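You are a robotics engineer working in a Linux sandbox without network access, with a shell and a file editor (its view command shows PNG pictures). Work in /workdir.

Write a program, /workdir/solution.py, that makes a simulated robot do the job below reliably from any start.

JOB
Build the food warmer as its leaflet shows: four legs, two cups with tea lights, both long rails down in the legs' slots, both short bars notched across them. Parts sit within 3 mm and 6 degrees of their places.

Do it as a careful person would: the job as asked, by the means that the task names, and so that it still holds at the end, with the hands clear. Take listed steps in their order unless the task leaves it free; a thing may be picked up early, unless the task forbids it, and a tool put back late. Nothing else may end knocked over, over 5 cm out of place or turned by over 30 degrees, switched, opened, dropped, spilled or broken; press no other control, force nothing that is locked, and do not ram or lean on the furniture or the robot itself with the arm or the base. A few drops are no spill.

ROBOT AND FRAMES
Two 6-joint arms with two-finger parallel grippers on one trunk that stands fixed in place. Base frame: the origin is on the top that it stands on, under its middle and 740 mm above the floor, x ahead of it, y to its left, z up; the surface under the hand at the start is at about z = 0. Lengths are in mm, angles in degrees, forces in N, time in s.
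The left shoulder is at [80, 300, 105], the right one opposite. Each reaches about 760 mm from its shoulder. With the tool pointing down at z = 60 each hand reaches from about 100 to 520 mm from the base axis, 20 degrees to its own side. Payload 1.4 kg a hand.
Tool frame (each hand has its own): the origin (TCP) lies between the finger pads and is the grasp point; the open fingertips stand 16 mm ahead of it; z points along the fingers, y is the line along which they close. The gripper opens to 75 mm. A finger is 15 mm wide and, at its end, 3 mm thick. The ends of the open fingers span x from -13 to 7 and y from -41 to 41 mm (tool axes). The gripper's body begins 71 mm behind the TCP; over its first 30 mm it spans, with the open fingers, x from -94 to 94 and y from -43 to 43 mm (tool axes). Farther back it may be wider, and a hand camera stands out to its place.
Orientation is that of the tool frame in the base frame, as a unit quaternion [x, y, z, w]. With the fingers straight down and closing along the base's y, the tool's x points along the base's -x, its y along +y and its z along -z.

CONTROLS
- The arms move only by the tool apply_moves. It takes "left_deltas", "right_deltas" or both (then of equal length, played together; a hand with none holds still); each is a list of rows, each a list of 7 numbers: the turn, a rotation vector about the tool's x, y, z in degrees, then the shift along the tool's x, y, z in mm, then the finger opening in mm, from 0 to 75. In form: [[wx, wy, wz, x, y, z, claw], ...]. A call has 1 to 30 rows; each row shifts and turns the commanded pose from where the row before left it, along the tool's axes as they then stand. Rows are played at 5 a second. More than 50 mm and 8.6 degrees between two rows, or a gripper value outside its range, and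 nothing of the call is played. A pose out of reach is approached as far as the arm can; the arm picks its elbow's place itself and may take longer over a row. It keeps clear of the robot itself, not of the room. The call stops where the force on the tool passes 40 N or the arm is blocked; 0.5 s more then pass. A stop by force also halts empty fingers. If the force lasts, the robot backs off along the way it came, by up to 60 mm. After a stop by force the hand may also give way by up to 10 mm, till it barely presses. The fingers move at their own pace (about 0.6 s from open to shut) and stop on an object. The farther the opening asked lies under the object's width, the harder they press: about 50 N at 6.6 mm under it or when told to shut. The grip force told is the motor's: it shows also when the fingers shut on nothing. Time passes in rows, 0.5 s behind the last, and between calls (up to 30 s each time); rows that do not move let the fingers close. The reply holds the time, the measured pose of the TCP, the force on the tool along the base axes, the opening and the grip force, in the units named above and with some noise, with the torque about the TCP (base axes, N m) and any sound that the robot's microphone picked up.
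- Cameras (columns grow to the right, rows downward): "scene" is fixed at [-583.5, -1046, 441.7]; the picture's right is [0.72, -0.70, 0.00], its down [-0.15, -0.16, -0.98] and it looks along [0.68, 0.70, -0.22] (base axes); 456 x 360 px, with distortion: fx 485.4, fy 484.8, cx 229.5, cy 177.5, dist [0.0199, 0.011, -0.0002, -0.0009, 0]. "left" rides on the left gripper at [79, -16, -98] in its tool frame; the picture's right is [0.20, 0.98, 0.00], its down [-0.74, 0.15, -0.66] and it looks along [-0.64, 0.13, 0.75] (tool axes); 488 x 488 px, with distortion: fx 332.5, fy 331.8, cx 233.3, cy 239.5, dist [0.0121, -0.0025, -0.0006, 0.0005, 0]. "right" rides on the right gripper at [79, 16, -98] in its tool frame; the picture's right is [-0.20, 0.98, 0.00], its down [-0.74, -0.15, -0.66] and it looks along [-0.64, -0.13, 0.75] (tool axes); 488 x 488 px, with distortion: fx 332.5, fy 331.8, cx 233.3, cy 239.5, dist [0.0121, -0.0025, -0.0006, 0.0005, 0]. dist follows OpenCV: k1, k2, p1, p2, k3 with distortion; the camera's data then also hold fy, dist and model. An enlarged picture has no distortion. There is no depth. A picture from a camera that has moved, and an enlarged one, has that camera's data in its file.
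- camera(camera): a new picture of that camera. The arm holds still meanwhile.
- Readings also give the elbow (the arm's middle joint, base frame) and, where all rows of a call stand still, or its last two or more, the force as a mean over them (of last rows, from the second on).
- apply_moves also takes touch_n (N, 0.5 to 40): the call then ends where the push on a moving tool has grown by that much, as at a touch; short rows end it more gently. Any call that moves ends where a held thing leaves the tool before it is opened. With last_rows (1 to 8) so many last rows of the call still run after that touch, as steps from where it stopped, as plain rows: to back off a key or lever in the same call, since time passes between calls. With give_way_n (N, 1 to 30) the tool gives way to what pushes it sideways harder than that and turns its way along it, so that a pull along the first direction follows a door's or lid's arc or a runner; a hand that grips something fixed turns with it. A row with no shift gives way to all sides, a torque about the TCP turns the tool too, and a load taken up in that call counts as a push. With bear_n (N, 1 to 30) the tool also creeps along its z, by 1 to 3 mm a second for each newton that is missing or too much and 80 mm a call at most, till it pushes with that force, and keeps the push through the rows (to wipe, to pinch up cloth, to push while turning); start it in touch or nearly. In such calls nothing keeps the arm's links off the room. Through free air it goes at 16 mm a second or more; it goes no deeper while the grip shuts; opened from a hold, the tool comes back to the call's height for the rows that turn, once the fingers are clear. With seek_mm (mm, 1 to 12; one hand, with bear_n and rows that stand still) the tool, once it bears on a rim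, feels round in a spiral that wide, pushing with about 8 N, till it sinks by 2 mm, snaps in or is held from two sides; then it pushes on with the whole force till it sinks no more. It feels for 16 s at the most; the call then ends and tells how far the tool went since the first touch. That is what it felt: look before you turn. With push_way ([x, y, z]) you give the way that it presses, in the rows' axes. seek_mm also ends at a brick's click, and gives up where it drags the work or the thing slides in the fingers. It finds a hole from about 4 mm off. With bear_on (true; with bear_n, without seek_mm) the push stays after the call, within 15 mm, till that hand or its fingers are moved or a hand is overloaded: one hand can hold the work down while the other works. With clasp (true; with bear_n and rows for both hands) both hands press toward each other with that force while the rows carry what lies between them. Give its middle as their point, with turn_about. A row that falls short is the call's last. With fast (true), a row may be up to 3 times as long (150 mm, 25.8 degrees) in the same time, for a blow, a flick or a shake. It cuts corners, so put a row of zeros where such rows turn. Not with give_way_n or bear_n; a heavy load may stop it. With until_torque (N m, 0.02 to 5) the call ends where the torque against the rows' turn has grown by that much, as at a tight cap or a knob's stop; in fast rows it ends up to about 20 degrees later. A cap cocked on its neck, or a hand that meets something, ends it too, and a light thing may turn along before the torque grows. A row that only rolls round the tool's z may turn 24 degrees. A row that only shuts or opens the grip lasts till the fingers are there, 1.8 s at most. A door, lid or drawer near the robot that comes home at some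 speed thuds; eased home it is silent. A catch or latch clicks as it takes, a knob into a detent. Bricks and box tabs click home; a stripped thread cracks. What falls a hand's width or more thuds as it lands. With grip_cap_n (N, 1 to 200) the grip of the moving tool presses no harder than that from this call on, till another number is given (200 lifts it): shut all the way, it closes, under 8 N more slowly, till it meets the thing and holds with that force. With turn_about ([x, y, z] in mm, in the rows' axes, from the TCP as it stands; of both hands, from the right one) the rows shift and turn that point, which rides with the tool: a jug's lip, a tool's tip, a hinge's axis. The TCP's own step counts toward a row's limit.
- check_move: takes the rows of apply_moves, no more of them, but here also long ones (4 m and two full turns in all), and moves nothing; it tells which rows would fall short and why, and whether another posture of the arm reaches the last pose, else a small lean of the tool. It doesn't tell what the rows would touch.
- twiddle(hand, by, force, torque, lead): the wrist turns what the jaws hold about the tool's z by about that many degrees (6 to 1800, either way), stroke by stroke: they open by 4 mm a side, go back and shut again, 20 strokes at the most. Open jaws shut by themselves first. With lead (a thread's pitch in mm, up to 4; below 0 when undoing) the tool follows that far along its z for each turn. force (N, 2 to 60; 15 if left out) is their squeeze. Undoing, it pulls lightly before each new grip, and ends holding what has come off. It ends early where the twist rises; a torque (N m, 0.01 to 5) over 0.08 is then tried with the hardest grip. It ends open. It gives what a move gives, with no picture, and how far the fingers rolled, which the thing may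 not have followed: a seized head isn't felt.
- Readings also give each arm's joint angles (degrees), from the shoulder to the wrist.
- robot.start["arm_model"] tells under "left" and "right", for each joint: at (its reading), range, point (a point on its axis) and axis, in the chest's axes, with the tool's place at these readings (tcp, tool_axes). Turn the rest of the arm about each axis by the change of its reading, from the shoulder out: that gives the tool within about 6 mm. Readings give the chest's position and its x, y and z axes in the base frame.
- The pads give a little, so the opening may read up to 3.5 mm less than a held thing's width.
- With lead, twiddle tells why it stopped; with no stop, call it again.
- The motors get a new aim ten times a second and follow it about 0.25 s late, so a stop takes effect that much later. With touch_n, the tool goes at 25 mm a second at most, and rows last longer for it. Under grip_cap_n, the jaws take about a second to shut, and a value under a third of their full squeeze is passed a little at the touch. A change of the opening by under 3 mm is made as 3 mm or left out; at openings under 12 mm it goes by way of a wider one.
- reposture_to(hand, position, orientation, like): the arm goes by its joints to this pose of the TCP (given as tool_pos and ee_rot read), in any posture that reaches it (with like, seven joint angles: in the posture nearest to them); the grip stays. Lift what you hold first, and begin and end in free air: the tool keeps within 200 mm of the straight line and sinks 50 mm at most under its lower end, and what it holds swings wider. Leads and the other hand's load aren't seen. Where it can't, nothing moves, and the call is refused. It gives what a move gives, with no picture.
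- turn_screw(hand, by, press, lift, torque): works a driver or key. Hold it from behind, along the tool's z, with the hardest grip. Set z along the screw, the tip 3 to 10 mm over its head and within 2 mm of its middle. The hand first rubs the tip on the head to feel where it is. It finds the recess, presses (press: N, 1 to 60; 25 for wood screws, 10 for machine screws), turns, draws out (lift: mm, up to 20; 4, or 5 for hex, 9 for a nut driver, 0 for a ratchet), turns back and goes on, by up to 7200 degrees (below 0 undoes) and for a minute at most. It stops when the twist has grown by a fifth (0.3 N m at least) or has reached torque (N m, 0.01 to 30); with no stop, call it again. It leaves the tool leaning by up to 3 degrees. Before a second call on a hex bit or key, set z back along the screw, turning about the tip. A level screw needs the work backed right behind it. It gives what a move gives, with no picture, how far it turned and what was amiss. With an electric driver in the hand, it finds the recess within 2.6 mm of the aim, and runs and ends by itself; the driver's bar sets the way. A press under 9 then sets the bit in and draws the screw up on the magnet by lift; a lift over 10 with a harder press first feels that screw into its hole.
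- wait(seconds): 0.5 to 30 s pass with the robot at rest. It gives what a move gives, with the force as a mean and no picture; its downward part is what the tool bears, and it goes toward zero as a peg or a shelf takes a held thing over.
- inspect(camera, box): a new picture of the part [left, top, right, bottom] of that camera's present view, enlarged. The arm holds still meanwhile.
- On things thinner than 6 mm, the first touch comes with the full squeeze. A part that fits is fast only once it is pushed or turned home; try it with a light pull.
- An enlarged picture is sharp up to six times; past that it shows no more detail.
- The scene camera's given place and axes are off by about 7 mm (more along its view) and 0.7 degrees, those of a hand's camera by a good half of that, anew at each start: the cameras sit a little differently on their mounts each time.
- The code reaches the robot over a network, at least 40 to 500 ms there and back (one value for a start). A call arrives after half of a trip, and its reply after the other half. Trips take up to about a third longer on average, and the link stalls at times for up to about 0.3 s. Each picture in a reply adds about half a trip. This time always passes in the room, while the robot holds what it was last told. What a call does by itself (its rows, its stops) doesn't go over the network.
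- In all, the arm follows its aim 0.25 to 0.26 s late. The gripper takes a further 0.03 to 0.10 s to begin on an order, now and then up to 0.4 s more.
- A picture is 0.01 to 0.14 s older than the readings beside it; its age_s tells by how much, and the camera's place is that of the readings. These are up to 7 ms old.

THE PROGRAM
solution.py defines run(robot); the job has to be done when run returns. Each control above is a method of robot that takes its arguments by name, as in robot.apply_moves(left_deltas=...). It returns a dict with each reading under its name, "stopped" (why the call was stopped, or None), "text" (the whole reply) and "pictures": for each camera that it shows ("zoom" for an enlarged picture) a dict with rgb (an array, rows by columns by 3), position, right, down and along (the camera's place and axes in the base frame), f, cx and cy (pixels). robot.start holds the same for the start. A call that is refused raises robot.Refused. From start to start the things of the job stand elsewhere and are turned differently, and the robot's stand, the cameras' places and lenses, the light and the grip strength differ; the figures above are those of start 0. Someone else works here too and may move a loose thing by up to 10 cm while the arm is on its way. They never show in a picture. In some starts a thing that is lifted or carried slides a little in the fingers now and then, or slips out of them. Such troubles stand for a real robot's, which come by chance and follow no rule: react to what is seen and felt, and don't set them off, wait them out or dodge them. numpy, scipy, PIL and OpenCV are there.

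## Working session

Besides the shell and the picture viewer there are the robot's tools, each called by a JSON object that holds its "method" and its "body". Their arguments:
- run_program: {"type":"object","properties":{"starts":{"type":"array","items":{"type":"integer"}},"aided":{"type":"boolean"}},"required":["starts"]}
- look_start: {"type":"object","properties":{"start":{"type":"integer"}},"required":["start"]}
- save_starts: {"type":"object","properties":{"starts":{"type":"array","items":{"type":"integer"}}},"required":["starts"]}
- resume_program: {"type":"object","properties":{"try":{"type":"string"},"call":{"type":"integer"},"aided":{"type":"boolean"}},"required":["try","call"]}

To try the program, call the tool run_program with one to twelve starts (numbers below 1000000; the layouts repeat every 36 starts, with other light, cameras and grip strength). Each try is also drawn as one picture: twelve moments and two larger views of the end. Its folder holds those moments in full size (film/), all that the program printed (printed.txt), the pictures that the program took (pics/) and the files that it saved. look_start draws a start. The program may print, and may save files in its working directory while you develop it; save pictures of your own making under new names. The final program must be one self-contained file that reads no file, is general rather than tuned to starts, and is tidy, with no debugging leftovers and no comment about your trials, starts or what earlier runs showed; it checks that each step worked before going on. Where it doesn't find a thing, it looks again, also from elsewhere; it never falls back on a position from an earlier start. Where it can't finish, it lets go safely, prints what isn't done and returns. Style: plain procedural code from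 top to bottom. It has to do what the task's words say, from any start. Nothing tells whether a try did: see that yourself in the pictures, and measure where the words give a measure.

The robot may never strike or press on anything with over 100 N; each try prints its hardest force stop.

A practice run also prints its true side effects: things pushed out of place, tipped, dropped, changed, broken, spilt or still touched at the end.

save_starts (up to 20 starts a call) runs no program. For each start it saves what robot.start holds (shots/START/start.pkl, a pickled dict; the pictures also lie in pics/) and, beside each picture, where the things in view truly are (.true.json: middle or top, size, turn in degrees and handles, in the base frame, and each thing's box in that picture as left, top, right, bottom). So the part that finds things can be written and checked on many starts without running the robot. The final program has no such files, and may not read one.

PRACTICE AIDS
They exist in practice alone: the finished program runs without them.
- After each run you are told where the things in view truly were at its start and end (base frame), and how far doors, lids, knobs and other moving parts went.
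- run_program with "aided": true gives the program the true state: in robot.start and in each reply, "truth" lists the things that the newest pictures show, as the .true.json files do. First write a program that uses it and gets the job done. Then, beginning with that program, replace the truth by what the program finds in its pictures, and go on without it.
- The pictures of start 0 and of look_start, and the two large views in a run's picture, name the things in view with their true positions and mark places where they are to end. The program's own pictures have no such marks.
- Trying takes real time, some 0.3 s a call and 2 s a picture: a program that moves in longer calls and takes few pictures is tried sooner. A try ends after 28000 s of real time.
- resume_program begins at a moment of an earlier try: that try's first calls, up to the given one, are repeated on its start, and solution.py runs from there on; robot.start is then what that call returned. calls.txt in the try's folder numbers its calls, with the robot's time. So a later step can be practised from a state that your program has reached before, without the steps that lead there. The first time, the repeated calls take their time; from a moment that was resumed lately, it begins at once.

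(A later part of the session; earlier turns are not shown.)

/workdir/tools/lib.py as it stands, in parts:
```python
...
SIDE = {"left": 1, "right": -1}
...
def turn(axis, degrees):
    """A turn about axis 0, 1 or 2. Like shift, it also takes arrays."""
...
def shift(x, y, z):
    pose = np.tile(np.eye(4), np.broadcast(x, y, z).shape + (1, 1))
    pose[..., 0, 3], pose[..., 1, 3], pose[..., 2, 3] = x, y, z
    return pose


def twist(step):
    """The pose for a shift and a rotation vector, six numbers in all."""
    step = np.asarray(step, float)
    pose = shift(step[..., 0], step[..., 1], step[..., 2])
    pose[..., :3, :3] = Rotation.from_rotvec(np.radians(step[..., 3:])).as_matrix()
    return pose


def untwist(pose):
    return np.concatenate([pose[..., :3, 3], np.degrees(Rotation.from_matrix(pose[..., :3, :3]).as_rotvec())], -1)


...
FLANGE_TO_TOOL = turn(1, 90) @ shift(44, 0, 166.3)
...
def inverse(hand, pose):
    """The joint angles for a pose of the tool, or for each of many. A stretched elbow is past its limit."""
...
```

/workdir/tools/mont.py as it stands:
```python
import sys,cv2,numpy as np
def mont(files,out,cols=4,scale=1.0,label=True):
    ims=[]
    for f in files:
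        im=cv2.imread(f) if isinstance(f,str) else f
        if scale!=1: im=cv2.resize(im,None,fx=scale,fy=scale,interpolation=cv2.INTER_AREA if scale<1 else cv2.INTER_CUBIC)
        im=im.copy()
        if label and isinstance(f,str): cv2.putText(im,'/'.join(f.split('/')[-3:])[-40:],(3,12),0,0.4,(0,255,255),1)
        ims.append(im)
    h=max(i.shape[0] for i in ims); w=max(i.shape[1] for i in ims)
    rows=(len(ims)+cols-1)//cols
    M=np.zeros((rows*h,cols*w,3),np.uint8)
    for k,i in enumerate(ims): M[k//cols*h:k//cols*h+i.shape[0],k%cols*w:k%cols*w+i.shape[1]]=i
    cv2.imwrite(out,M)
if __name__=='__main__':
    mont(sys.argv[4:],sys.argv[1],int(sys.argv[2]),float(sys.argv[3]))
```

{"method": "run_program", "body": {"starts": [0], "aided": true}}

```text
start 0: the program crashed; ended at 47 s after 39 calls; force stops 0; side effects: warmer leg2 is still touched; picture: runs/013_start0/film.png
truly, at the start (base frame, mm): cast iron warmer base middle [347.0, 20.0, 18.0], turned -80.0 degrees; slotted brass leg middle [424.0, 292.0, 52.0], turned -104.0 degrees; slotted brass leg middle [486.0, 277.0, 52.0], turned -14.0 degrees; slotted brass leg middle [409.0, 230.0, 52.0], turned -14.0 degrees; slotted brass leg middle [471.0, 215.0, 52.0], turned -104.0 degrees; long steel rail middle [233.0, -299.0, 12.0], turned -96.0 degrees; short copper bar middle [139.0, -109.0, 12.0], turned -102.0 degrees; red candle cup middle [305.0, 284.0, 10.0], turned 53.0 degrees; tea light middle [156.0, 156.0, 12.0], turned 61.0 degrees; long steel rail middle [520.0, 27.0, 12.0], turned -79.0 degrees; short copper bar middle [350.0, -273.0, 20.0], turned -91.0 degrees; red candle cup middle [207.0, -82.0, 10.0], turned 89.0 degrees; tea light middle [317.0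, 365.0, 12.0], turned 96.0 degrees; bar rack middle [370.0, -273.0, 9.0], turned -91.0 degrees; leg rack middle [447.0, 254.0, 14.0], turned -104.0 degrees; warmer leaflet middle [583.0, -315.0, 133.0], turned -90.0 degrees
truly, at the end (base frame, mm): cast iron warmer base middle [347.0, 20.0, 18.0], turned -80.0 degrees; slotted brass leg middle [424.0, 292.0, 52.0], turned -104.0 degrees; slotted brass leg middle [486.0, 277.0, 52.0], turned -14.0 degrees; slotted brass leg middle [319.0, 89.0, 141.0], turned -39.0 degrees; slotted brass leg middle [471.0, 215.0, 52.0], turned -104.0 degrees; long steel rail middle [233.0, -299.0, 12.0], turned -96.0 degrees; short copper bar middle [139.0, -109.0, 12.0], turned -102.0 degrees; red candle cup middle [305.0, 284.0, 10.0], turned 53.0 degrees; tea light middle [156.0, 156.0, 12.0], turned 61.0 degrees; long steel rail middle [520.0, 27.0, 12.0], turned -79.0 degrees; short copper bar middle [350.0, -273.0, 20.0], turned -91.0 degrees; red candle cup middle [207.0, -82.0, 10.0], turned 89.0 degrees; tea light middle [317.0, 365.0, 12.0], turned 96.0 degrees; bar rack middle [370.0, -273.0, 9.0], turned -91.0 degrees; warmer leaflet middle [583.0, -315.0, 133.0], turned -90.0 degrees; white nozzle middle [311.0, -486.0, 28.0], turned -90.0 degrees
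12.166059947279777
[302.14  54.58 144.78] 57.956710590190056
Traceback (most recent call last):
  File "solution.py", line 648, in run
    try: _run(dbg.Wrap(robot))
         ~~~~^^^^^^^^^^^^^^^^^
  File "solution.py", line 642, in run
    r=robot.reposture_to(hand='right',position=R[:3,3].tolist(),orientation=Rotation.from_matrix(R[:3,:3]).as_quat().tolist()); note(r); state['aim']['right']=inverse('right',R)
  File "/workdir/tools/dbg.py", line 38, in call
    CALLS[0]+=1; r=f(**kw)
                   ~^^^^^^
Refused: it found no way there; nothing moved
```

```bash
cd /workdir; cat runs/013_start0/dbg.txt; python tools/mont.py pics/m.png 4 1 runs/013_start0/fits/*.jpg; ls runs/013_start0/pics | tail -3
```

```text
[  3    2s] fit 1 fingers share 0.74 off [-4.36  4.03  1.15  0.25  0.06  0.11] sd [0.1  0.05 0.21 0.08 0.14 0.11]
[  3    2s] view [298.39  63.73 173.63] 14.69
[  5    5s] fit 2 base share 0.71 off [-6.06 -3.61 -3.6  -1.68  1.04 -1.96] sd [0.2  0.26 0.34 0.16 0.14 0.08]
[  5    5s] errors [-0.44 -0.45  0.2  -1.26  0.76 -0.53  0.13 -0.09  0.14 -0.05 -0.09 -0.02] [350.18  19.94 -81.66]
[  5    5s] view [287.67  59.09 149.67] 33.42
[  7    8s] fit 3 base share 0.69 off [-0.27 -0.94 -0.83 -0.15  0.16  0.22] sd [0.08 0.19 0.2  0.12 0.12 0.08]
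[  7    8s] errors [-0.4  -0.24 -0.07 -1.31  0.79 -0.56  0.06 -0.4   0.18  0.   -0.06  0.01] [351.1   18.82 -81.51]
[  7    8s] view [304.5   78.75 148.88] 33.44
[  9   11s] fit 4 base share 0.75 off [ 0.3   1.34  0.49  0.01  0.09 -0.28] sd [0.21 0.09 0.22 0.12 0.1  0.05]
[  9   11s] errors [-0.5  -0.35  0.12 -1.41  0.91 -0.89 -0.5  -0.77  0.08 -0.   -0.04  0.02] [351.29  18.58 -81.38]
[  9   11s] view [248.13 111.68 135.97] 45.30
[ 11   13s] fit 5 base share 0.69 off [ 0.07  0.7  -1.15  0.13  0.16  0.33] sd [0.33 0.34 0.24 0.1  0.08 0.08]
[ 11   14s] errors [-0.61 -0.01 -0.19 -1.46  1.02 -1.21 -0.42 -0.59 -0.03  0.04 -0.04 -0.01] [352.4   17.38 -81.07]
[ 11   14s] view [248.27   9.58 142.81] 14.94
[ 13   15s] fit 6 base share 0.71 off [-0.12 -0.2   0.77 -0.15  0.31 -0.18] sd [0.09 0.21 0.15 0.09 0.09 0.09]
[ 13   15s] errors [-0.63  0.08 -0.21 -1.63  1.05 -1.36 -0.39 -0.56  0.1   0.03 -0.01 -0.02] [353.03  16.74 -80.97]
[ 13   15s] view [351.45 118.14 143.61] 14.99
[ 15   18s] fit 7 base share 0.73 off [-1.03 -0.3  -0.37 -0.04 -0.31  0.07] sd [0.21 0.09 0.17 0.11 0.08 0.06]
[ 15   18s] errors [-0.74 -0.14 -0.01 -1.64  1.08 -1.64 -0.61 -0.47  0.06 -0.09  0.06 -0.03] [352.2   17.37 -80.73]
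[ 15   18s] view [341.07  28.68 128.98] 4.56
[ 17   20s] fit 8 base share 0.68 off [-0.2  -1.3   0.61 -0.07 -0.03 -0.26] sd [0.08 0.11 0.15 0.12 0.1  0.07]
[ 17   20s] errors [-0.69 -0.11  0.05 -1.73  1.06 -1.56 -0.78 -0.38 -0.11 -0.07  0.06 -0.04] [352.35  17.34 -80.81]
[ 17   20s] sd [0.61 0.21 0.29 0.23 0.14 0.4  0.46 0.47 0.7  0.15 0.14 0.29 1.5  1.5  1.5  1.5  1.5  1.5  1.   1.   1.   0.3  0.3  0.3  3.07 3.16 0.66]
[ 21   24s] fit 9 leg share 0.64 off [ 9.1   1.63 -1.77  0.52 -0.49 -1.  ] sd [0.13 0.05 0.3  0.04 0.08 0.13]
[ 26   27s] settle 5 [ 0.23  0.24 -1.1   0.26  0.15 -0.43] lag [ 0.33 -2.11 -0.5   0.87  0.94  0.43]
[ 30   29s] settle 3 [ 0.27  0.04 -0.26 -0.01 -0.15 -0.45] lag [ 0.18 -0.92 -1.29  0.99 -0.23  0.27]
[ 32   31s] fit 10 leg share 0.60 off [-0.31 -0.93  1.57 -0.08 -0.12 -0.17] sd [0.19 0.05 0.14 0.04 0.16 0.12]
[ 32   31s] in tool before [-0.71 -1.07  1.83 -0.1   0.03  0.28]
[ 33   32s] time: 39.2
left_tool_pos: [411.2, 233.0, 68.3]
left_ee_rot: [0.143, 0.987, -0.016, 0.078]
left_wrist_force: [-0.8, -0.2, 0.3]
left_mean force: [-1.02, -0.05, -0.47]
left_ft_torque: [0.01, 0.0, 0.0]
left_opening: 17.6
left_gripper_force: 50.2
left_joint angles: [10.9, 20.9, 0.0, 91.9, 58.2, 88.7, -5.5]
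left_elbow: [172.2, 278.0, 352.2]
right_tool_pos: [399.2, -293.1, 122.3]
right_ee_rot: [0.004, 1.0, 0.009, -0.004]
right_wrist_force: [0.6, 0.5, -0.2]
right_mean force: [-0.1, 0.11, -0.06]
right_ft_torque: [0.0, 0.0, 0.01]
right_opening: 75.0
right_gripper_force: 0.1
right_joint angles: [0.6, 25.6, 0.0, 73.9, 81.1, 89.0, 1.0]
right_elbow: [194.2, -299.1, 343.1]
left joints allow a turn about the tool's z of: [110.0, -130.0]
chest position: [-0.2, 0.1, 104.9]
chest axes: [[1.0, 0.0, 0.0], [0.0, 1.0, 0.0], [0.0, 0.0, 1.0]]
[ 34   35s] time: 43.7
left_tool_pos: [410.0, 233.5, 161.1]
left_ee_rot: [0.143, 0.987, -0.015, 0.07]
left_wrist_force: [-5.9, 0.0, -5.7]
left_mean force: [-6.04, 0.71, -5.39]
left_ft_torque: [0.0, -0.08, 0.01]
left_opening: 17.6
left_gripper_force: 50.2
left_joint angles: [10.8, 22.3, 0.0, 68.7, 81.0, 88.6, -5.5]
left_elbow: [177.9, 277.0, 349.1]
right_tool_pos: [399.2, -293.1, 122.3]
right_ee_rot: [0.004, 1.0, 0.009, -0.004]
right_wrist_force: [0.1, -0.8, 0.2]
right_mean force: [0.07, -0.09, -0.07]
right_ft_torque: [0.04, 0.01, 0.02]
right_opening: 75.0
right_gripper_force: 0.1
right_joint angles: [0.6, 25.6, 0.0, 73.9, 81.1, 89.0, 1.0]
right_elbow: [194.2, -299.1, 343.1]
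left joints allow a turn about the tool's z of: [110.0, -130.0]
chest position: [-0.2, 0.1, 104.9]
chest axes: [[1.0, 0.0, 0.0], [0.0, 1.0, 0.0], [0.0, 0.0, 1.0]]
[ 37   37s] fit 11 leg share 0.66 off [-1.22 -0.34 -0.23 -0.62  0.81  0.32] sd [0.11 0.04 0.15 0.04 0.14 0.14]
[ 37   37s] in tool after [-1.22 -0.34 -0.23 -0.62  0.81  0.32]
042_zoom.png
043_zoom.json
043_zoom.png
```

View /workdir/pics/m.png

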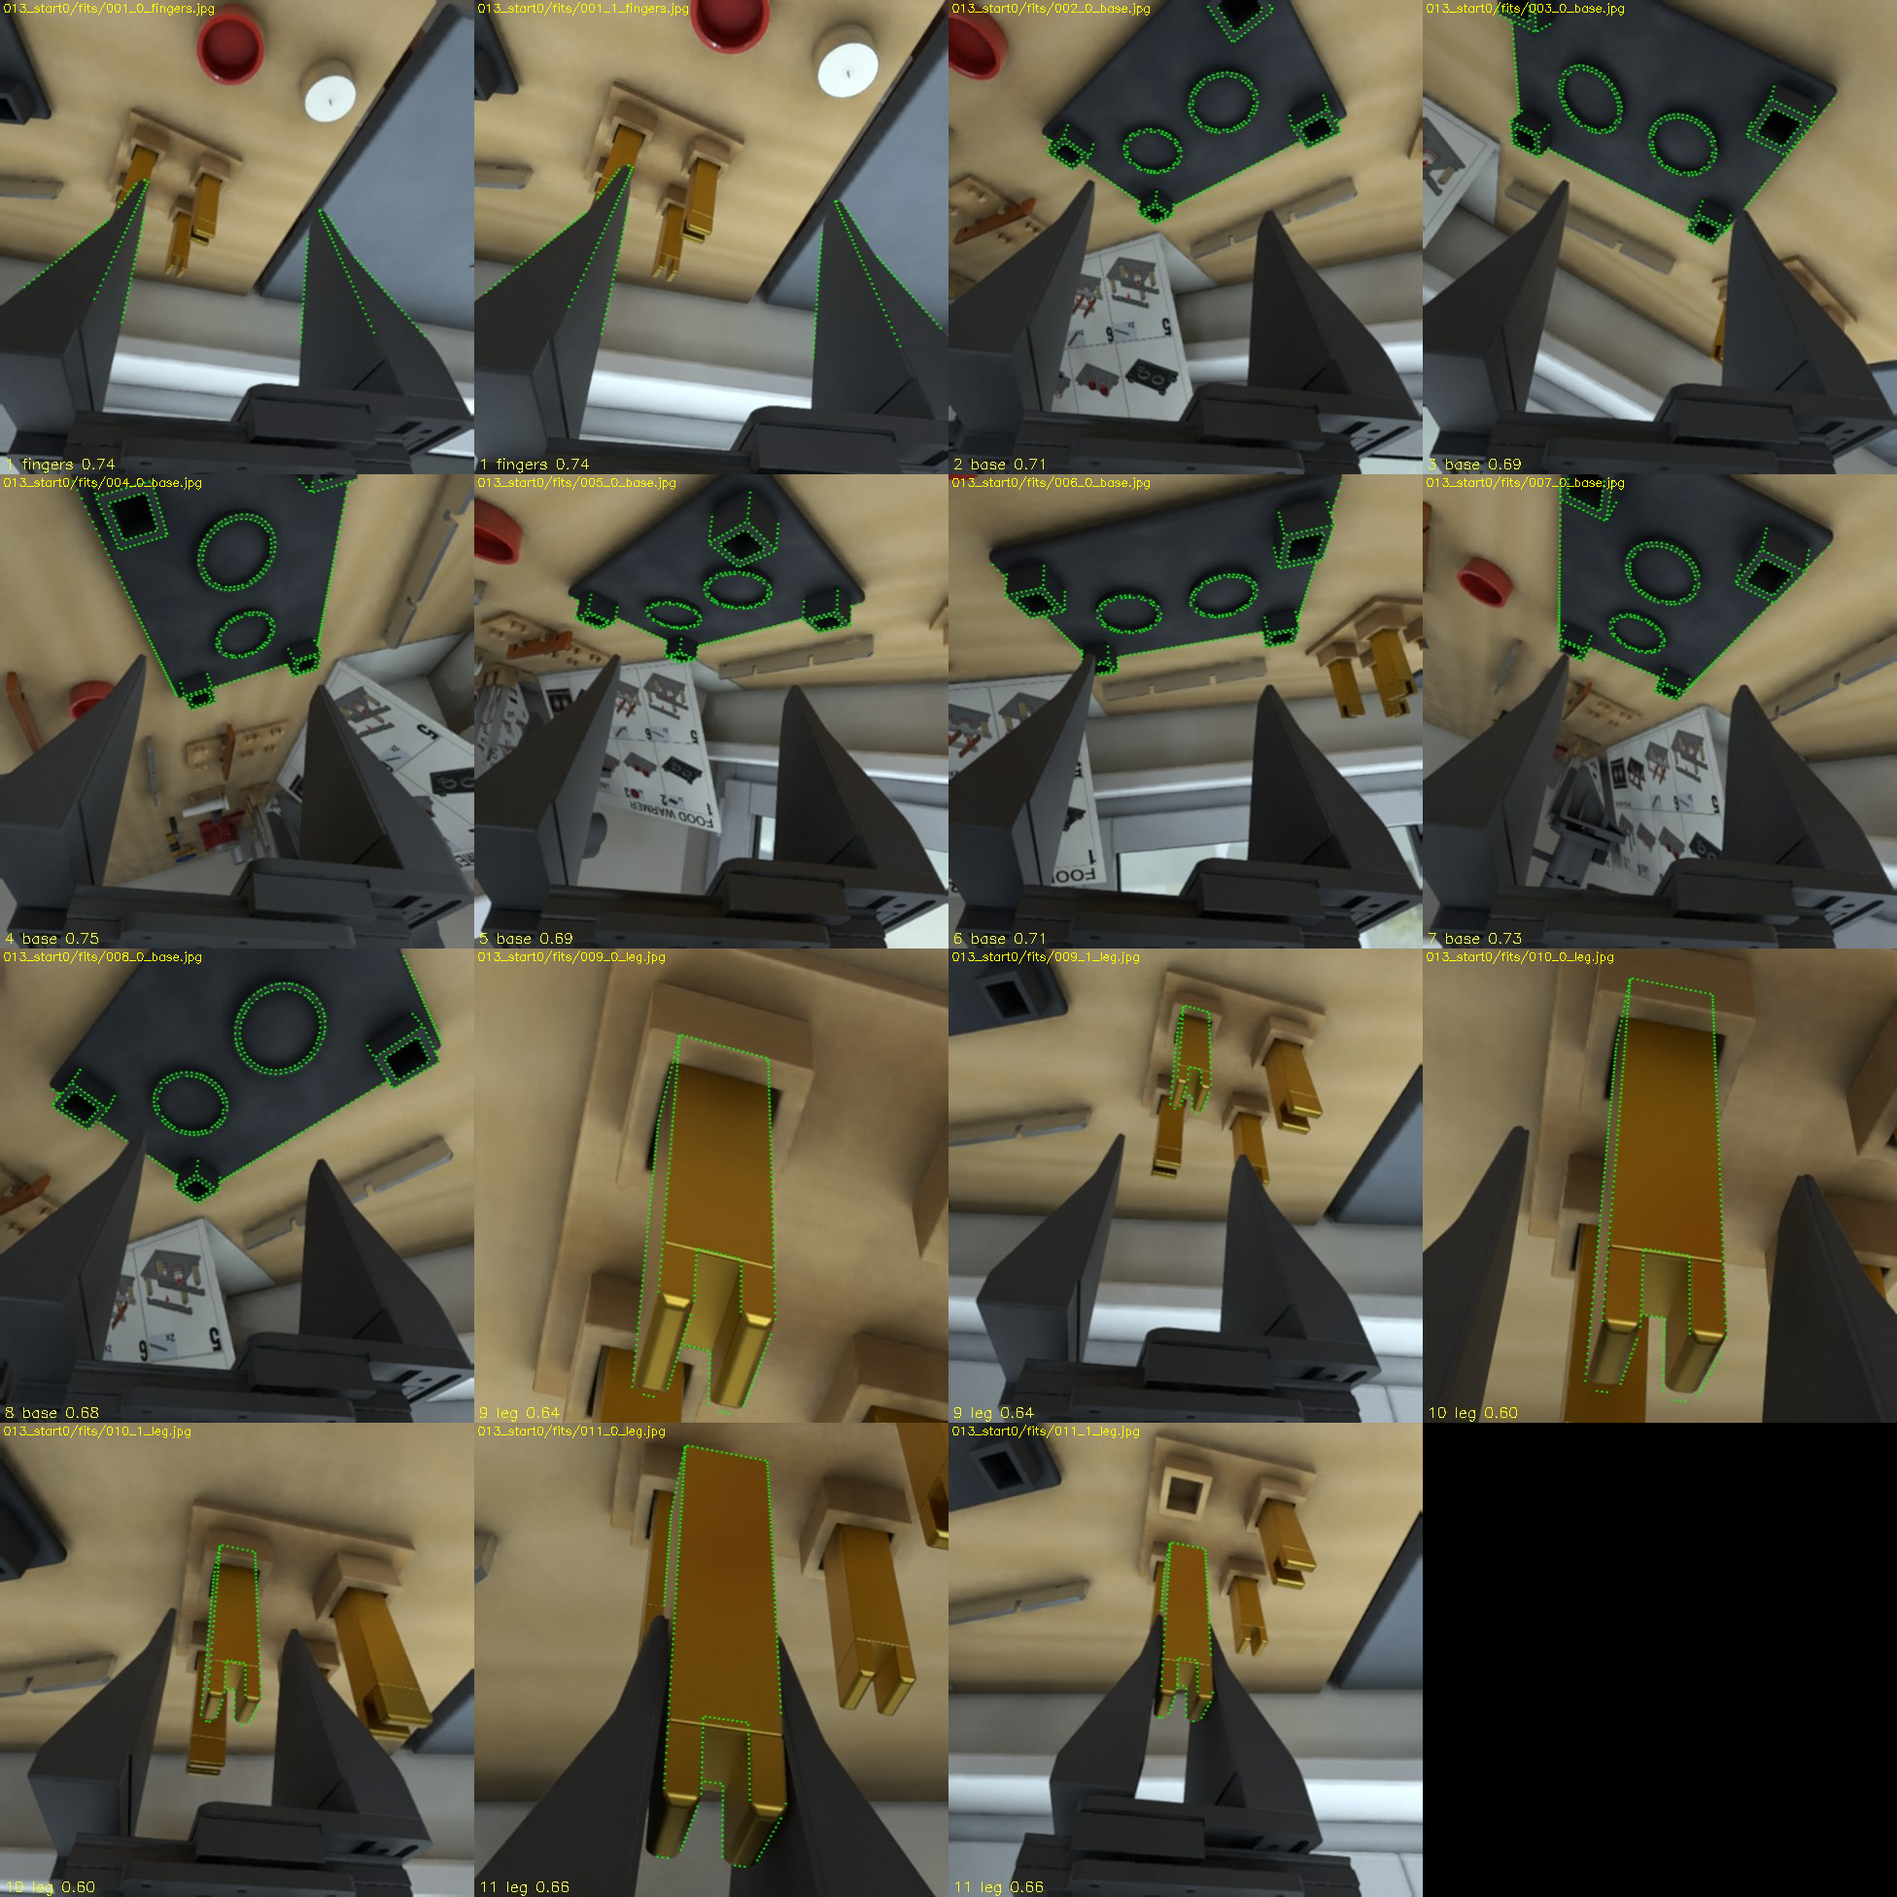

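```bash
cd /workdir; cat tools/geo2.py; ls /tmp/*.pkl runs/008_start0/*.pkl *.pkl 2>/dev/null
```

```text
from geo1 import *
import eng
L=pickle.load(open('runs/008_start0/log.pkl','rb'))
p=dict(hx=112,hy=80,t=13,r=2.9,sx=90.4,sy=56.4,so=13.8,si=9.4,sz=35,cx=38.4,ro=28.2,ri=25.,rz=20)
To=pose(rz(-80),[347,20,0]); G=groups_of(L,lambda t:t in('base','fine')); ims=[]
E,S=base_model(p)
for g in G:
    v=g['vs'][0]; X0=inv(v['T'])@To; g['X'],c,sc=fit([v],E,S,X0,cov_for(g['Tt'],To),g['bl']); print(g['i'],round(sc,2),end='; ')
for g in G: g['all']=g['vs']
Z=[g for g in G if len(g['all'])>1]
for gam in (1,2):
  eng.GAM[0]=gam
  for sel in (slice(0,1),slice(1,3)):
    for g in Z: g['vs']=g['all'][sel]
    print(gam,sel); joint_fit(base_model,p,'t r sx sy so si cx ro ri rz'.split(),Z,(2,1.5,1,1,.7,.7,.7))
for g in G: g['vs']=g['all']
joint_fit(base_model,p,'t r sx sy so si cx ro ri rz'.split(),G,(1.5,1,.7,.7))
E,S=base_model(p); out=[]
for g in G:
    for v in g['vs'][1:]: ims.append(draw(v,E,S,g['X'],g['bl'],step=8))
    Tc=To@inv(g['X']); Tt=Tc@inv(g['vs'][0]['T'])@g['Tt']; out.append((g['h'],g['Tt'],Tt,g['e']['cmd'][g['h']],len(g['vs']),g['e']['tag'],inv(g['Tt'])@g['vs'][0]['T']))
pickle.dump(out,open('pics/cal0.pkl','wb'))
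mont(ims[:8],'pics/m.png',4)
runs/008_start0/log.pkl
```

```bash
cd /workdir; python tools/cal1.py pics/cal0.pkl | grep -v '^\['
```

```text
left (0, 0, 0, 0) rms [0.71 1.04 0.72 0.2  0.2  0.2 ]
left (1, 0, 0, 0) rms [0.72 1.02 0.69 0.2  0.2  0.2 ]
left (0, 1, 0, 0) rms [0.65 0.74 0.65 0.19 0.21 0.18]
left (1, 1, 0, 0) rms [0.65 0.72 0.64 0.19 0.22 0.18]
   off [ 1.61 -0.14  0.2  -2.05  1.15  2.11] mount [ 3.01 -3.59 -2.5  -0.33  0.12  0.03] world [-1.15 -0.84 -0.66 -0.    0.    1.3 ] 
   grav [ 0.    0.02 -0.01  0.35  0.01  0.  ] back [-0.17 -0.04 -0.03 -0.06 -0.12 -0.13] scale [0. 0. 0. 0. 0. 0.]
left (1, 1, 1, 0) rms [0.65 0.72 0.62 0.19 0.22 0.18]
   off [ 1.98 -0.48  0.53 -2.11  1.17  2.09] mount [ 3.13 -3.58 -2.62 -0.31  0.1   0.03] world [-1.17 -0.39 -0.77  0.   -0.    1.44] 
   grav [ 0.    0.13 -0.14  0.26  1.5   0.  ] back [-0.17 -0.04 -0.03 -0.06 -0.12 -0.16] scale [-0.54 -1.19  0.51  0.3   0.97  0.03]
left (1, 1, 1, 1) rms [0.57 0.69 0.35 0.18 0.21 0.17]
   off [ 1.48 -0.66 -0.81 -1.93  0.74  2.19] mount [ 3.13 -3.72 -1.11 -0.16  0.12  0.03] world [-0.72  0.35 -0.44 -0.12 -0.95  1.02] 
   grav [-0.    0.26  0.13  0.18  0.94  0.  ] back [-0.16 -0.05 -0.05 -0.07 -0.1  -0.16] scale [-0.52 -2.49  0.54  0.18 -0.29  0.13]
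right (0, 0, 0, 0) rms [0.77 0.66 0.89 0.11 0.35 0.29]
right (1, 0, 0, 0) rms [0.71 0.59 0.88 0.1  0.34 0.28]
right (0, 1, 0, 0) rms [0.66 0.37 0.89 0.1  0.29 0.29]
right (1, 1, 0, 0) rms [0.6  0.32 0.9  0.07 0.28 0.28]
   off [ 0.19 -0.52 -2.22  0.2  -0.83  0.44] mount [-2.34 -1.09  7.39  0.09 -0.3   0.05] world [-0.72  0.78 -0.43 -0.   -0.   -0.76] 
   grav [ 0.    0.08  0.35  0.39  1.56 -0.  ] back [-0.16 -0.04 -0.03 -0.13 -0.11 -0.07] scale [0. 0. 0. 0. 0. 0.]
right (1, 1, 1, 0) rms [0.64 0.29 0.83 0.08 0.27 0.28]
   off [-0.38 -0.17 -4.56  0.28 -0.78  0.51] mount [-2.42 -0.86  7.55  0.06 -0.26  0.05] world [-0.62  1.25 -0.38 -0.    0.   -0.5 ] 
   grav [-0.   -0.05  0.89  0.38  0.84 -0.  ] back [-0.17 -0.04 -0.01 -0.16 -0.12 -0.08] scale [ 0.83  1.25 -1.37 -0.38 -0.22  0.08]
right (1, 1, 1, 1) rms [0.62 0.3  0.61 0.07 0.26 0.27]
   off [-0.84  0.53 -2.03 -0.24 -1.42  0.55] mount [-2.28 -1.01  7.63 -0.06 -0.26  0.05] world [-0.17  0.52 -0.61 -0.11 -0.91 -0.11] 
   grav [-0.   -0.1   0.5   0.46 -0.46 -0.  ] back [-0.19 -0.07 -0.06 -0.16 -0.12 -0.14] scale [ 0.57  1.83 -0.88 -0.17 -1.74  0.08]
```

```bash
cd /workdir; cat > tools/cal2.py <<'E'
import sys,pickle; sys.path.insert(0,'/workdir/tools')
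from lib import *
D=pickle.load(open('pics/cal0.pkl','rb'))
def chain(h,q,x):
    T=twist(x[0])@shift(60,300*SIDE[h],105)
    T=T@turn(2,q[0])@shift(20,0,0)@twist(x[1])@turn(1,q[1])@shift(0,0,264)@twist(x[2])@turn(1,q[2])@shift(245,0,60)@twist(x[3])@turn(1,q[3])@shift(74,0,0)@twist(x[4])@turn(2,q[4])@twist(x[5])@turn(0,q[5])@FLANGE_TO_TOOL@twist(x[6])
    return T
names=[f'{i}{a}' for i in range(7) for a in('x','y','z','rx','ry','rz')]+['b%d'%i for i in range(6)]
for h in SIDE:
    R=[d for d in D if d[0]==h and d[5]=='base']; Q=[inverse(h,d[1]) for d in R]; B=[inverse(h,d[3])-q for d,q in zip(R,Q)]
    def res(p): return np.ravel([untwist(inv(chain(h,q+p[42:]*np.clip(b/.4,-1,1),p[:42].reshape(7,6)))@d[2])*[1,1,1,3,3,3] for d,q,b in zip(R,Q,B)])
    p=np.zeros(48); base=[names.index(n) for n in '0rz 1ry 2ry 3ry 4rz 5rx 6x 6y 6z 6rx 6ry b0 b4 b5 b3'.split()]
    def solve(ix):
        global p
        r=res(p); J=np.array([(res(p+.01*np.eye(48)[i])-r)/.01 for i in ix]).T; d=np.linalg.solve(J.T@J+.02*np.eye(len(ix)),-J.T@r-.02*p[ix]); return d,(r+J@d).std()
    for k in range(4):
        d,s=solve(base); p[base]+=d; d,s=solve(base); p[base]+=d
        print(h,len(R),'rms %.3f'%s,{names[i]:round(p[i],2) for i in base})
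        c=[(solve(base+[i]),i) for i in range(48) if i not in base]; c.sort(key=lambda t:t[0][1])
        print('   ',[(names[i],round(d[-1],2),round(s,3)) for (d,s),i in c[:7]]); base.append(c[0][1])
E
python tools/cal2.py | sed 's/np.float64//g'
```

```text
left 16 rms 1.138 {'0rz': (-1.34), '1ry': (-2.01), '2ry': (3.53), '3ry': (-3.3), '4rz': (0.89), '5rx': (-3.01), '6x': (3.8), '6y': (-5.1), '6z': (-7.67), '6rx': (-0.99), '6ry': (0.03), 'b0': (-0.09), 'b4': (-0.11), 'b5': (-0.05), 'b3': (0.16)}
    [('0x', (-9.62), (0.56)), ('1rz', (-2.01), (0.575)), ('0ry', (-1.66), (0.681)), ('1y', (-9.31), (0.691)), ('2y', (-9.31), (0.691)), ('4y', (-9.31), (0.691)), ('3y', (-9.31), (0.691))]
left 16 rms 0.562 {'0rz': (-0.21), '1ry': (-0.1), '2ry': (0.36), '3ry': (-2.13), '4rz': (1.17), '5rx': (-2.0), '6x': (2.86), '6y': (-3.54), '6z': (-2.5), '6rx': (-0.29), '6ry': (0.19), 'b0': (-0.1), 'b4': (-0.04), 'b5': (-0.07), 'b3': (-0.05), '0x': (-9.63)}
    [('0ry', (-0.87), (0.435)), ('5y', (-2.62), (0.455)), ('0rx', (0.66), (0.475)), ('1rx', (0.52), (0.551)), ('3rz', (0.29), (0.552)), ('0z', (-1.83), (0.559)), ('1z', (-1.83), (0.559))]
left 16 rms 0.435 {'0rz': (-0.06), '1ry': (0.33), '2ry': (0.68), '3ry': (-2.38), '4rz': (0.72), '5rx': (-2.07), '6x': (3.09), '6y': (-3.55), '6z': (-1.84), '6rx': (-0.13), '6ry': (0.36), 'b0': (-0.09), 'b4': (-0.06), 'b5': (-0.05), 'b3': (-0.04), '0x': (-6.68), '0ry': (-0.87)}
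    [('5ry', (0.25), (0.43)), ('0z', (-1.96), (0.43)), ('1z', (-1.93), (0.43)), ('5y', (-0.71), (0.431)), ('3rz', (0.1), (0.433)), ('1x', (-0.95), (0.433)), ('0y', (0.52), (0.434))]
left 16 rms 0.430 {'0rz': (-0.05), '1ry': (0.27), '2ry': (0.72), '3ry': (-2.62), '4rz': (0.72), '5rx': (-2.06), '6x': (3.12), '6y': (-3.55), '6z': (-1.64), '6rx': (-0.12), '6ry': (0.35), 'b0': (-0.08), 'b4': (-0.05), 'b5': (-0.1), 'b3': (-0.04), '0x': (-6.72), '0ry': (-0.87), '5ry': (0.25)}
    [('0z', (-1.98), (0.425)), ('1z', (-1.96), (0.425)), ('5y', (-0.68), (0.427)), ('3rz', (0.1), (0.428)), ('1x', (-0.99), (0.428)), ('0y', (0.51), (0.429)), ('3x', (0.29), (0.429))]
right 16 rms 0.771 {'0rz': (-0.4), '1ry': (-0.17), '2ry': (0.39), '3ry': (-0.32), '4rz': (0.95), '5rx': (0.65), '6x': (-1.98), '6y': (-0.6), '6z': (5.74), '6rx': (0.28), '6ry': (-0.14), 'b0': (-0.17), 'b4': (-0.14), 'b5': (-0.08), 'b3': (-0.09)}
    [('5y', (3.24), (0.634)), ('0ry', (-0.83), (0.648)), ('0rx', (-0.99), (0.668)), ('4y', (3.06), (0.7)), ('3y', (3.06), (0.7)), ('2y', (3.06), (0.7)), ('1y', (3.06), (0.7))]
right 16 rms 0.634 {'0rz': (-0.86), '1ry': (0.18), '2ry': (0.1), '3ry': (-0.41), '4rz': (0.74), '5rx': (0.23), '6x': (-2.29), '6y': (-1.05), '6z': (5.4), '6rx': (-0.05), '6ry': (-0.12), 'b0': (-0.17), 'b4': (-0.13), 'b5': (-0.09), 'b3': (-0.09), '5y': (3.25)}
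    [('0z', (-2.18), (0.632)), ('1z', (-2.18), (0.632)), ('3rx', (-0.18), (0.632)), ('b2', (-0.03), (0.632)), ('5ry', (-0.19), (0.633)), ('b1', (-0.02), (0.633)), ('4z', (0.73), (0.633))]
right 16 rms 0.632 {'0rz': (-0.84), '1ry': (0.17), '2ry': (-0.25), '3ry': (-0.06), '4rz': (0.74), '5rx': (0.25), '6x': (-2.51), '6y': (-1.07), '6z': (4.77), '6rx': (-0.04), '6ry': (-0.12), 'b0': (-0.18), 'b4': (-0.13), 'b5': (-0.09), 'b3': (-0.1), '5y': (3.2), '0z': (-2.21)}
    [('0rx', (-0.42), (0.626)), ('5z', (1.24), (0.629)), ('4z', (1.24), (0.629)), ('4ry', (0.94), (0.629)), ('3rx', (-0.19), (0.629)), ('b2', (-0.03), (0.629)), ('5ry', (-0.19), (0.63))]
right 16 rms 0.626 {'0rz': (-0.93), '1ry': (-0.11), '2ry': (-0.19), '3ry': (-0.1), '4rz': (1.0), '5rx': (0.25), '6x': (-2.41), '6y': (-1.13), '6z': (4.67), '6rx': (-0.09), '6ry': (-0.17), 'b0': (-0.18), 'b4': (-0.13), 'b5': (-0.12), 'b3': (-0.1), '5y': (2.18), '0z': (-3.88), '0rx': (-0.42)}
    [('b2', (-0.03), (0.623)), ('3x', (-0.66), (0.624)), ('4ry', (0.7), (0.624)), ('5ry', (-0.2), (0.624)), ('4z', (0.94), (0.624)), ('5z', (0.94), (0.624)), ('3z', (-1.73), (0.624))]
```

```bash
cd /workdir; ls runs/013_start0/pics/*.png | tail -9; python tools/mont.py pics/m.png 2 1.9 runs/013_start0/pics/04[23]_zoom.png  runs/013_start0/pics/0{24,25,26,35,36}_zoom.png 2>/dev/null || python tools/mont.py pics/m.png 2 1.9 $(ls runs/013_start0/pics/*zoom.png | tail -4)
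```

```text
runs/013_start0/pics/018_left.png
runs/013_start0/pics/020_left.png
runs/013_start0/pics/024_left.png
runs/013_start0/pics/025_zoom.png
runs/013_start0/pics/036_left.png
runs/013_start0/pics/037_zoom.png
runs/013_start0/pics/041_left.png
runs/013_start0/pics/042_zoom.png
runs/013_start0/pics/043_zoom.png
```

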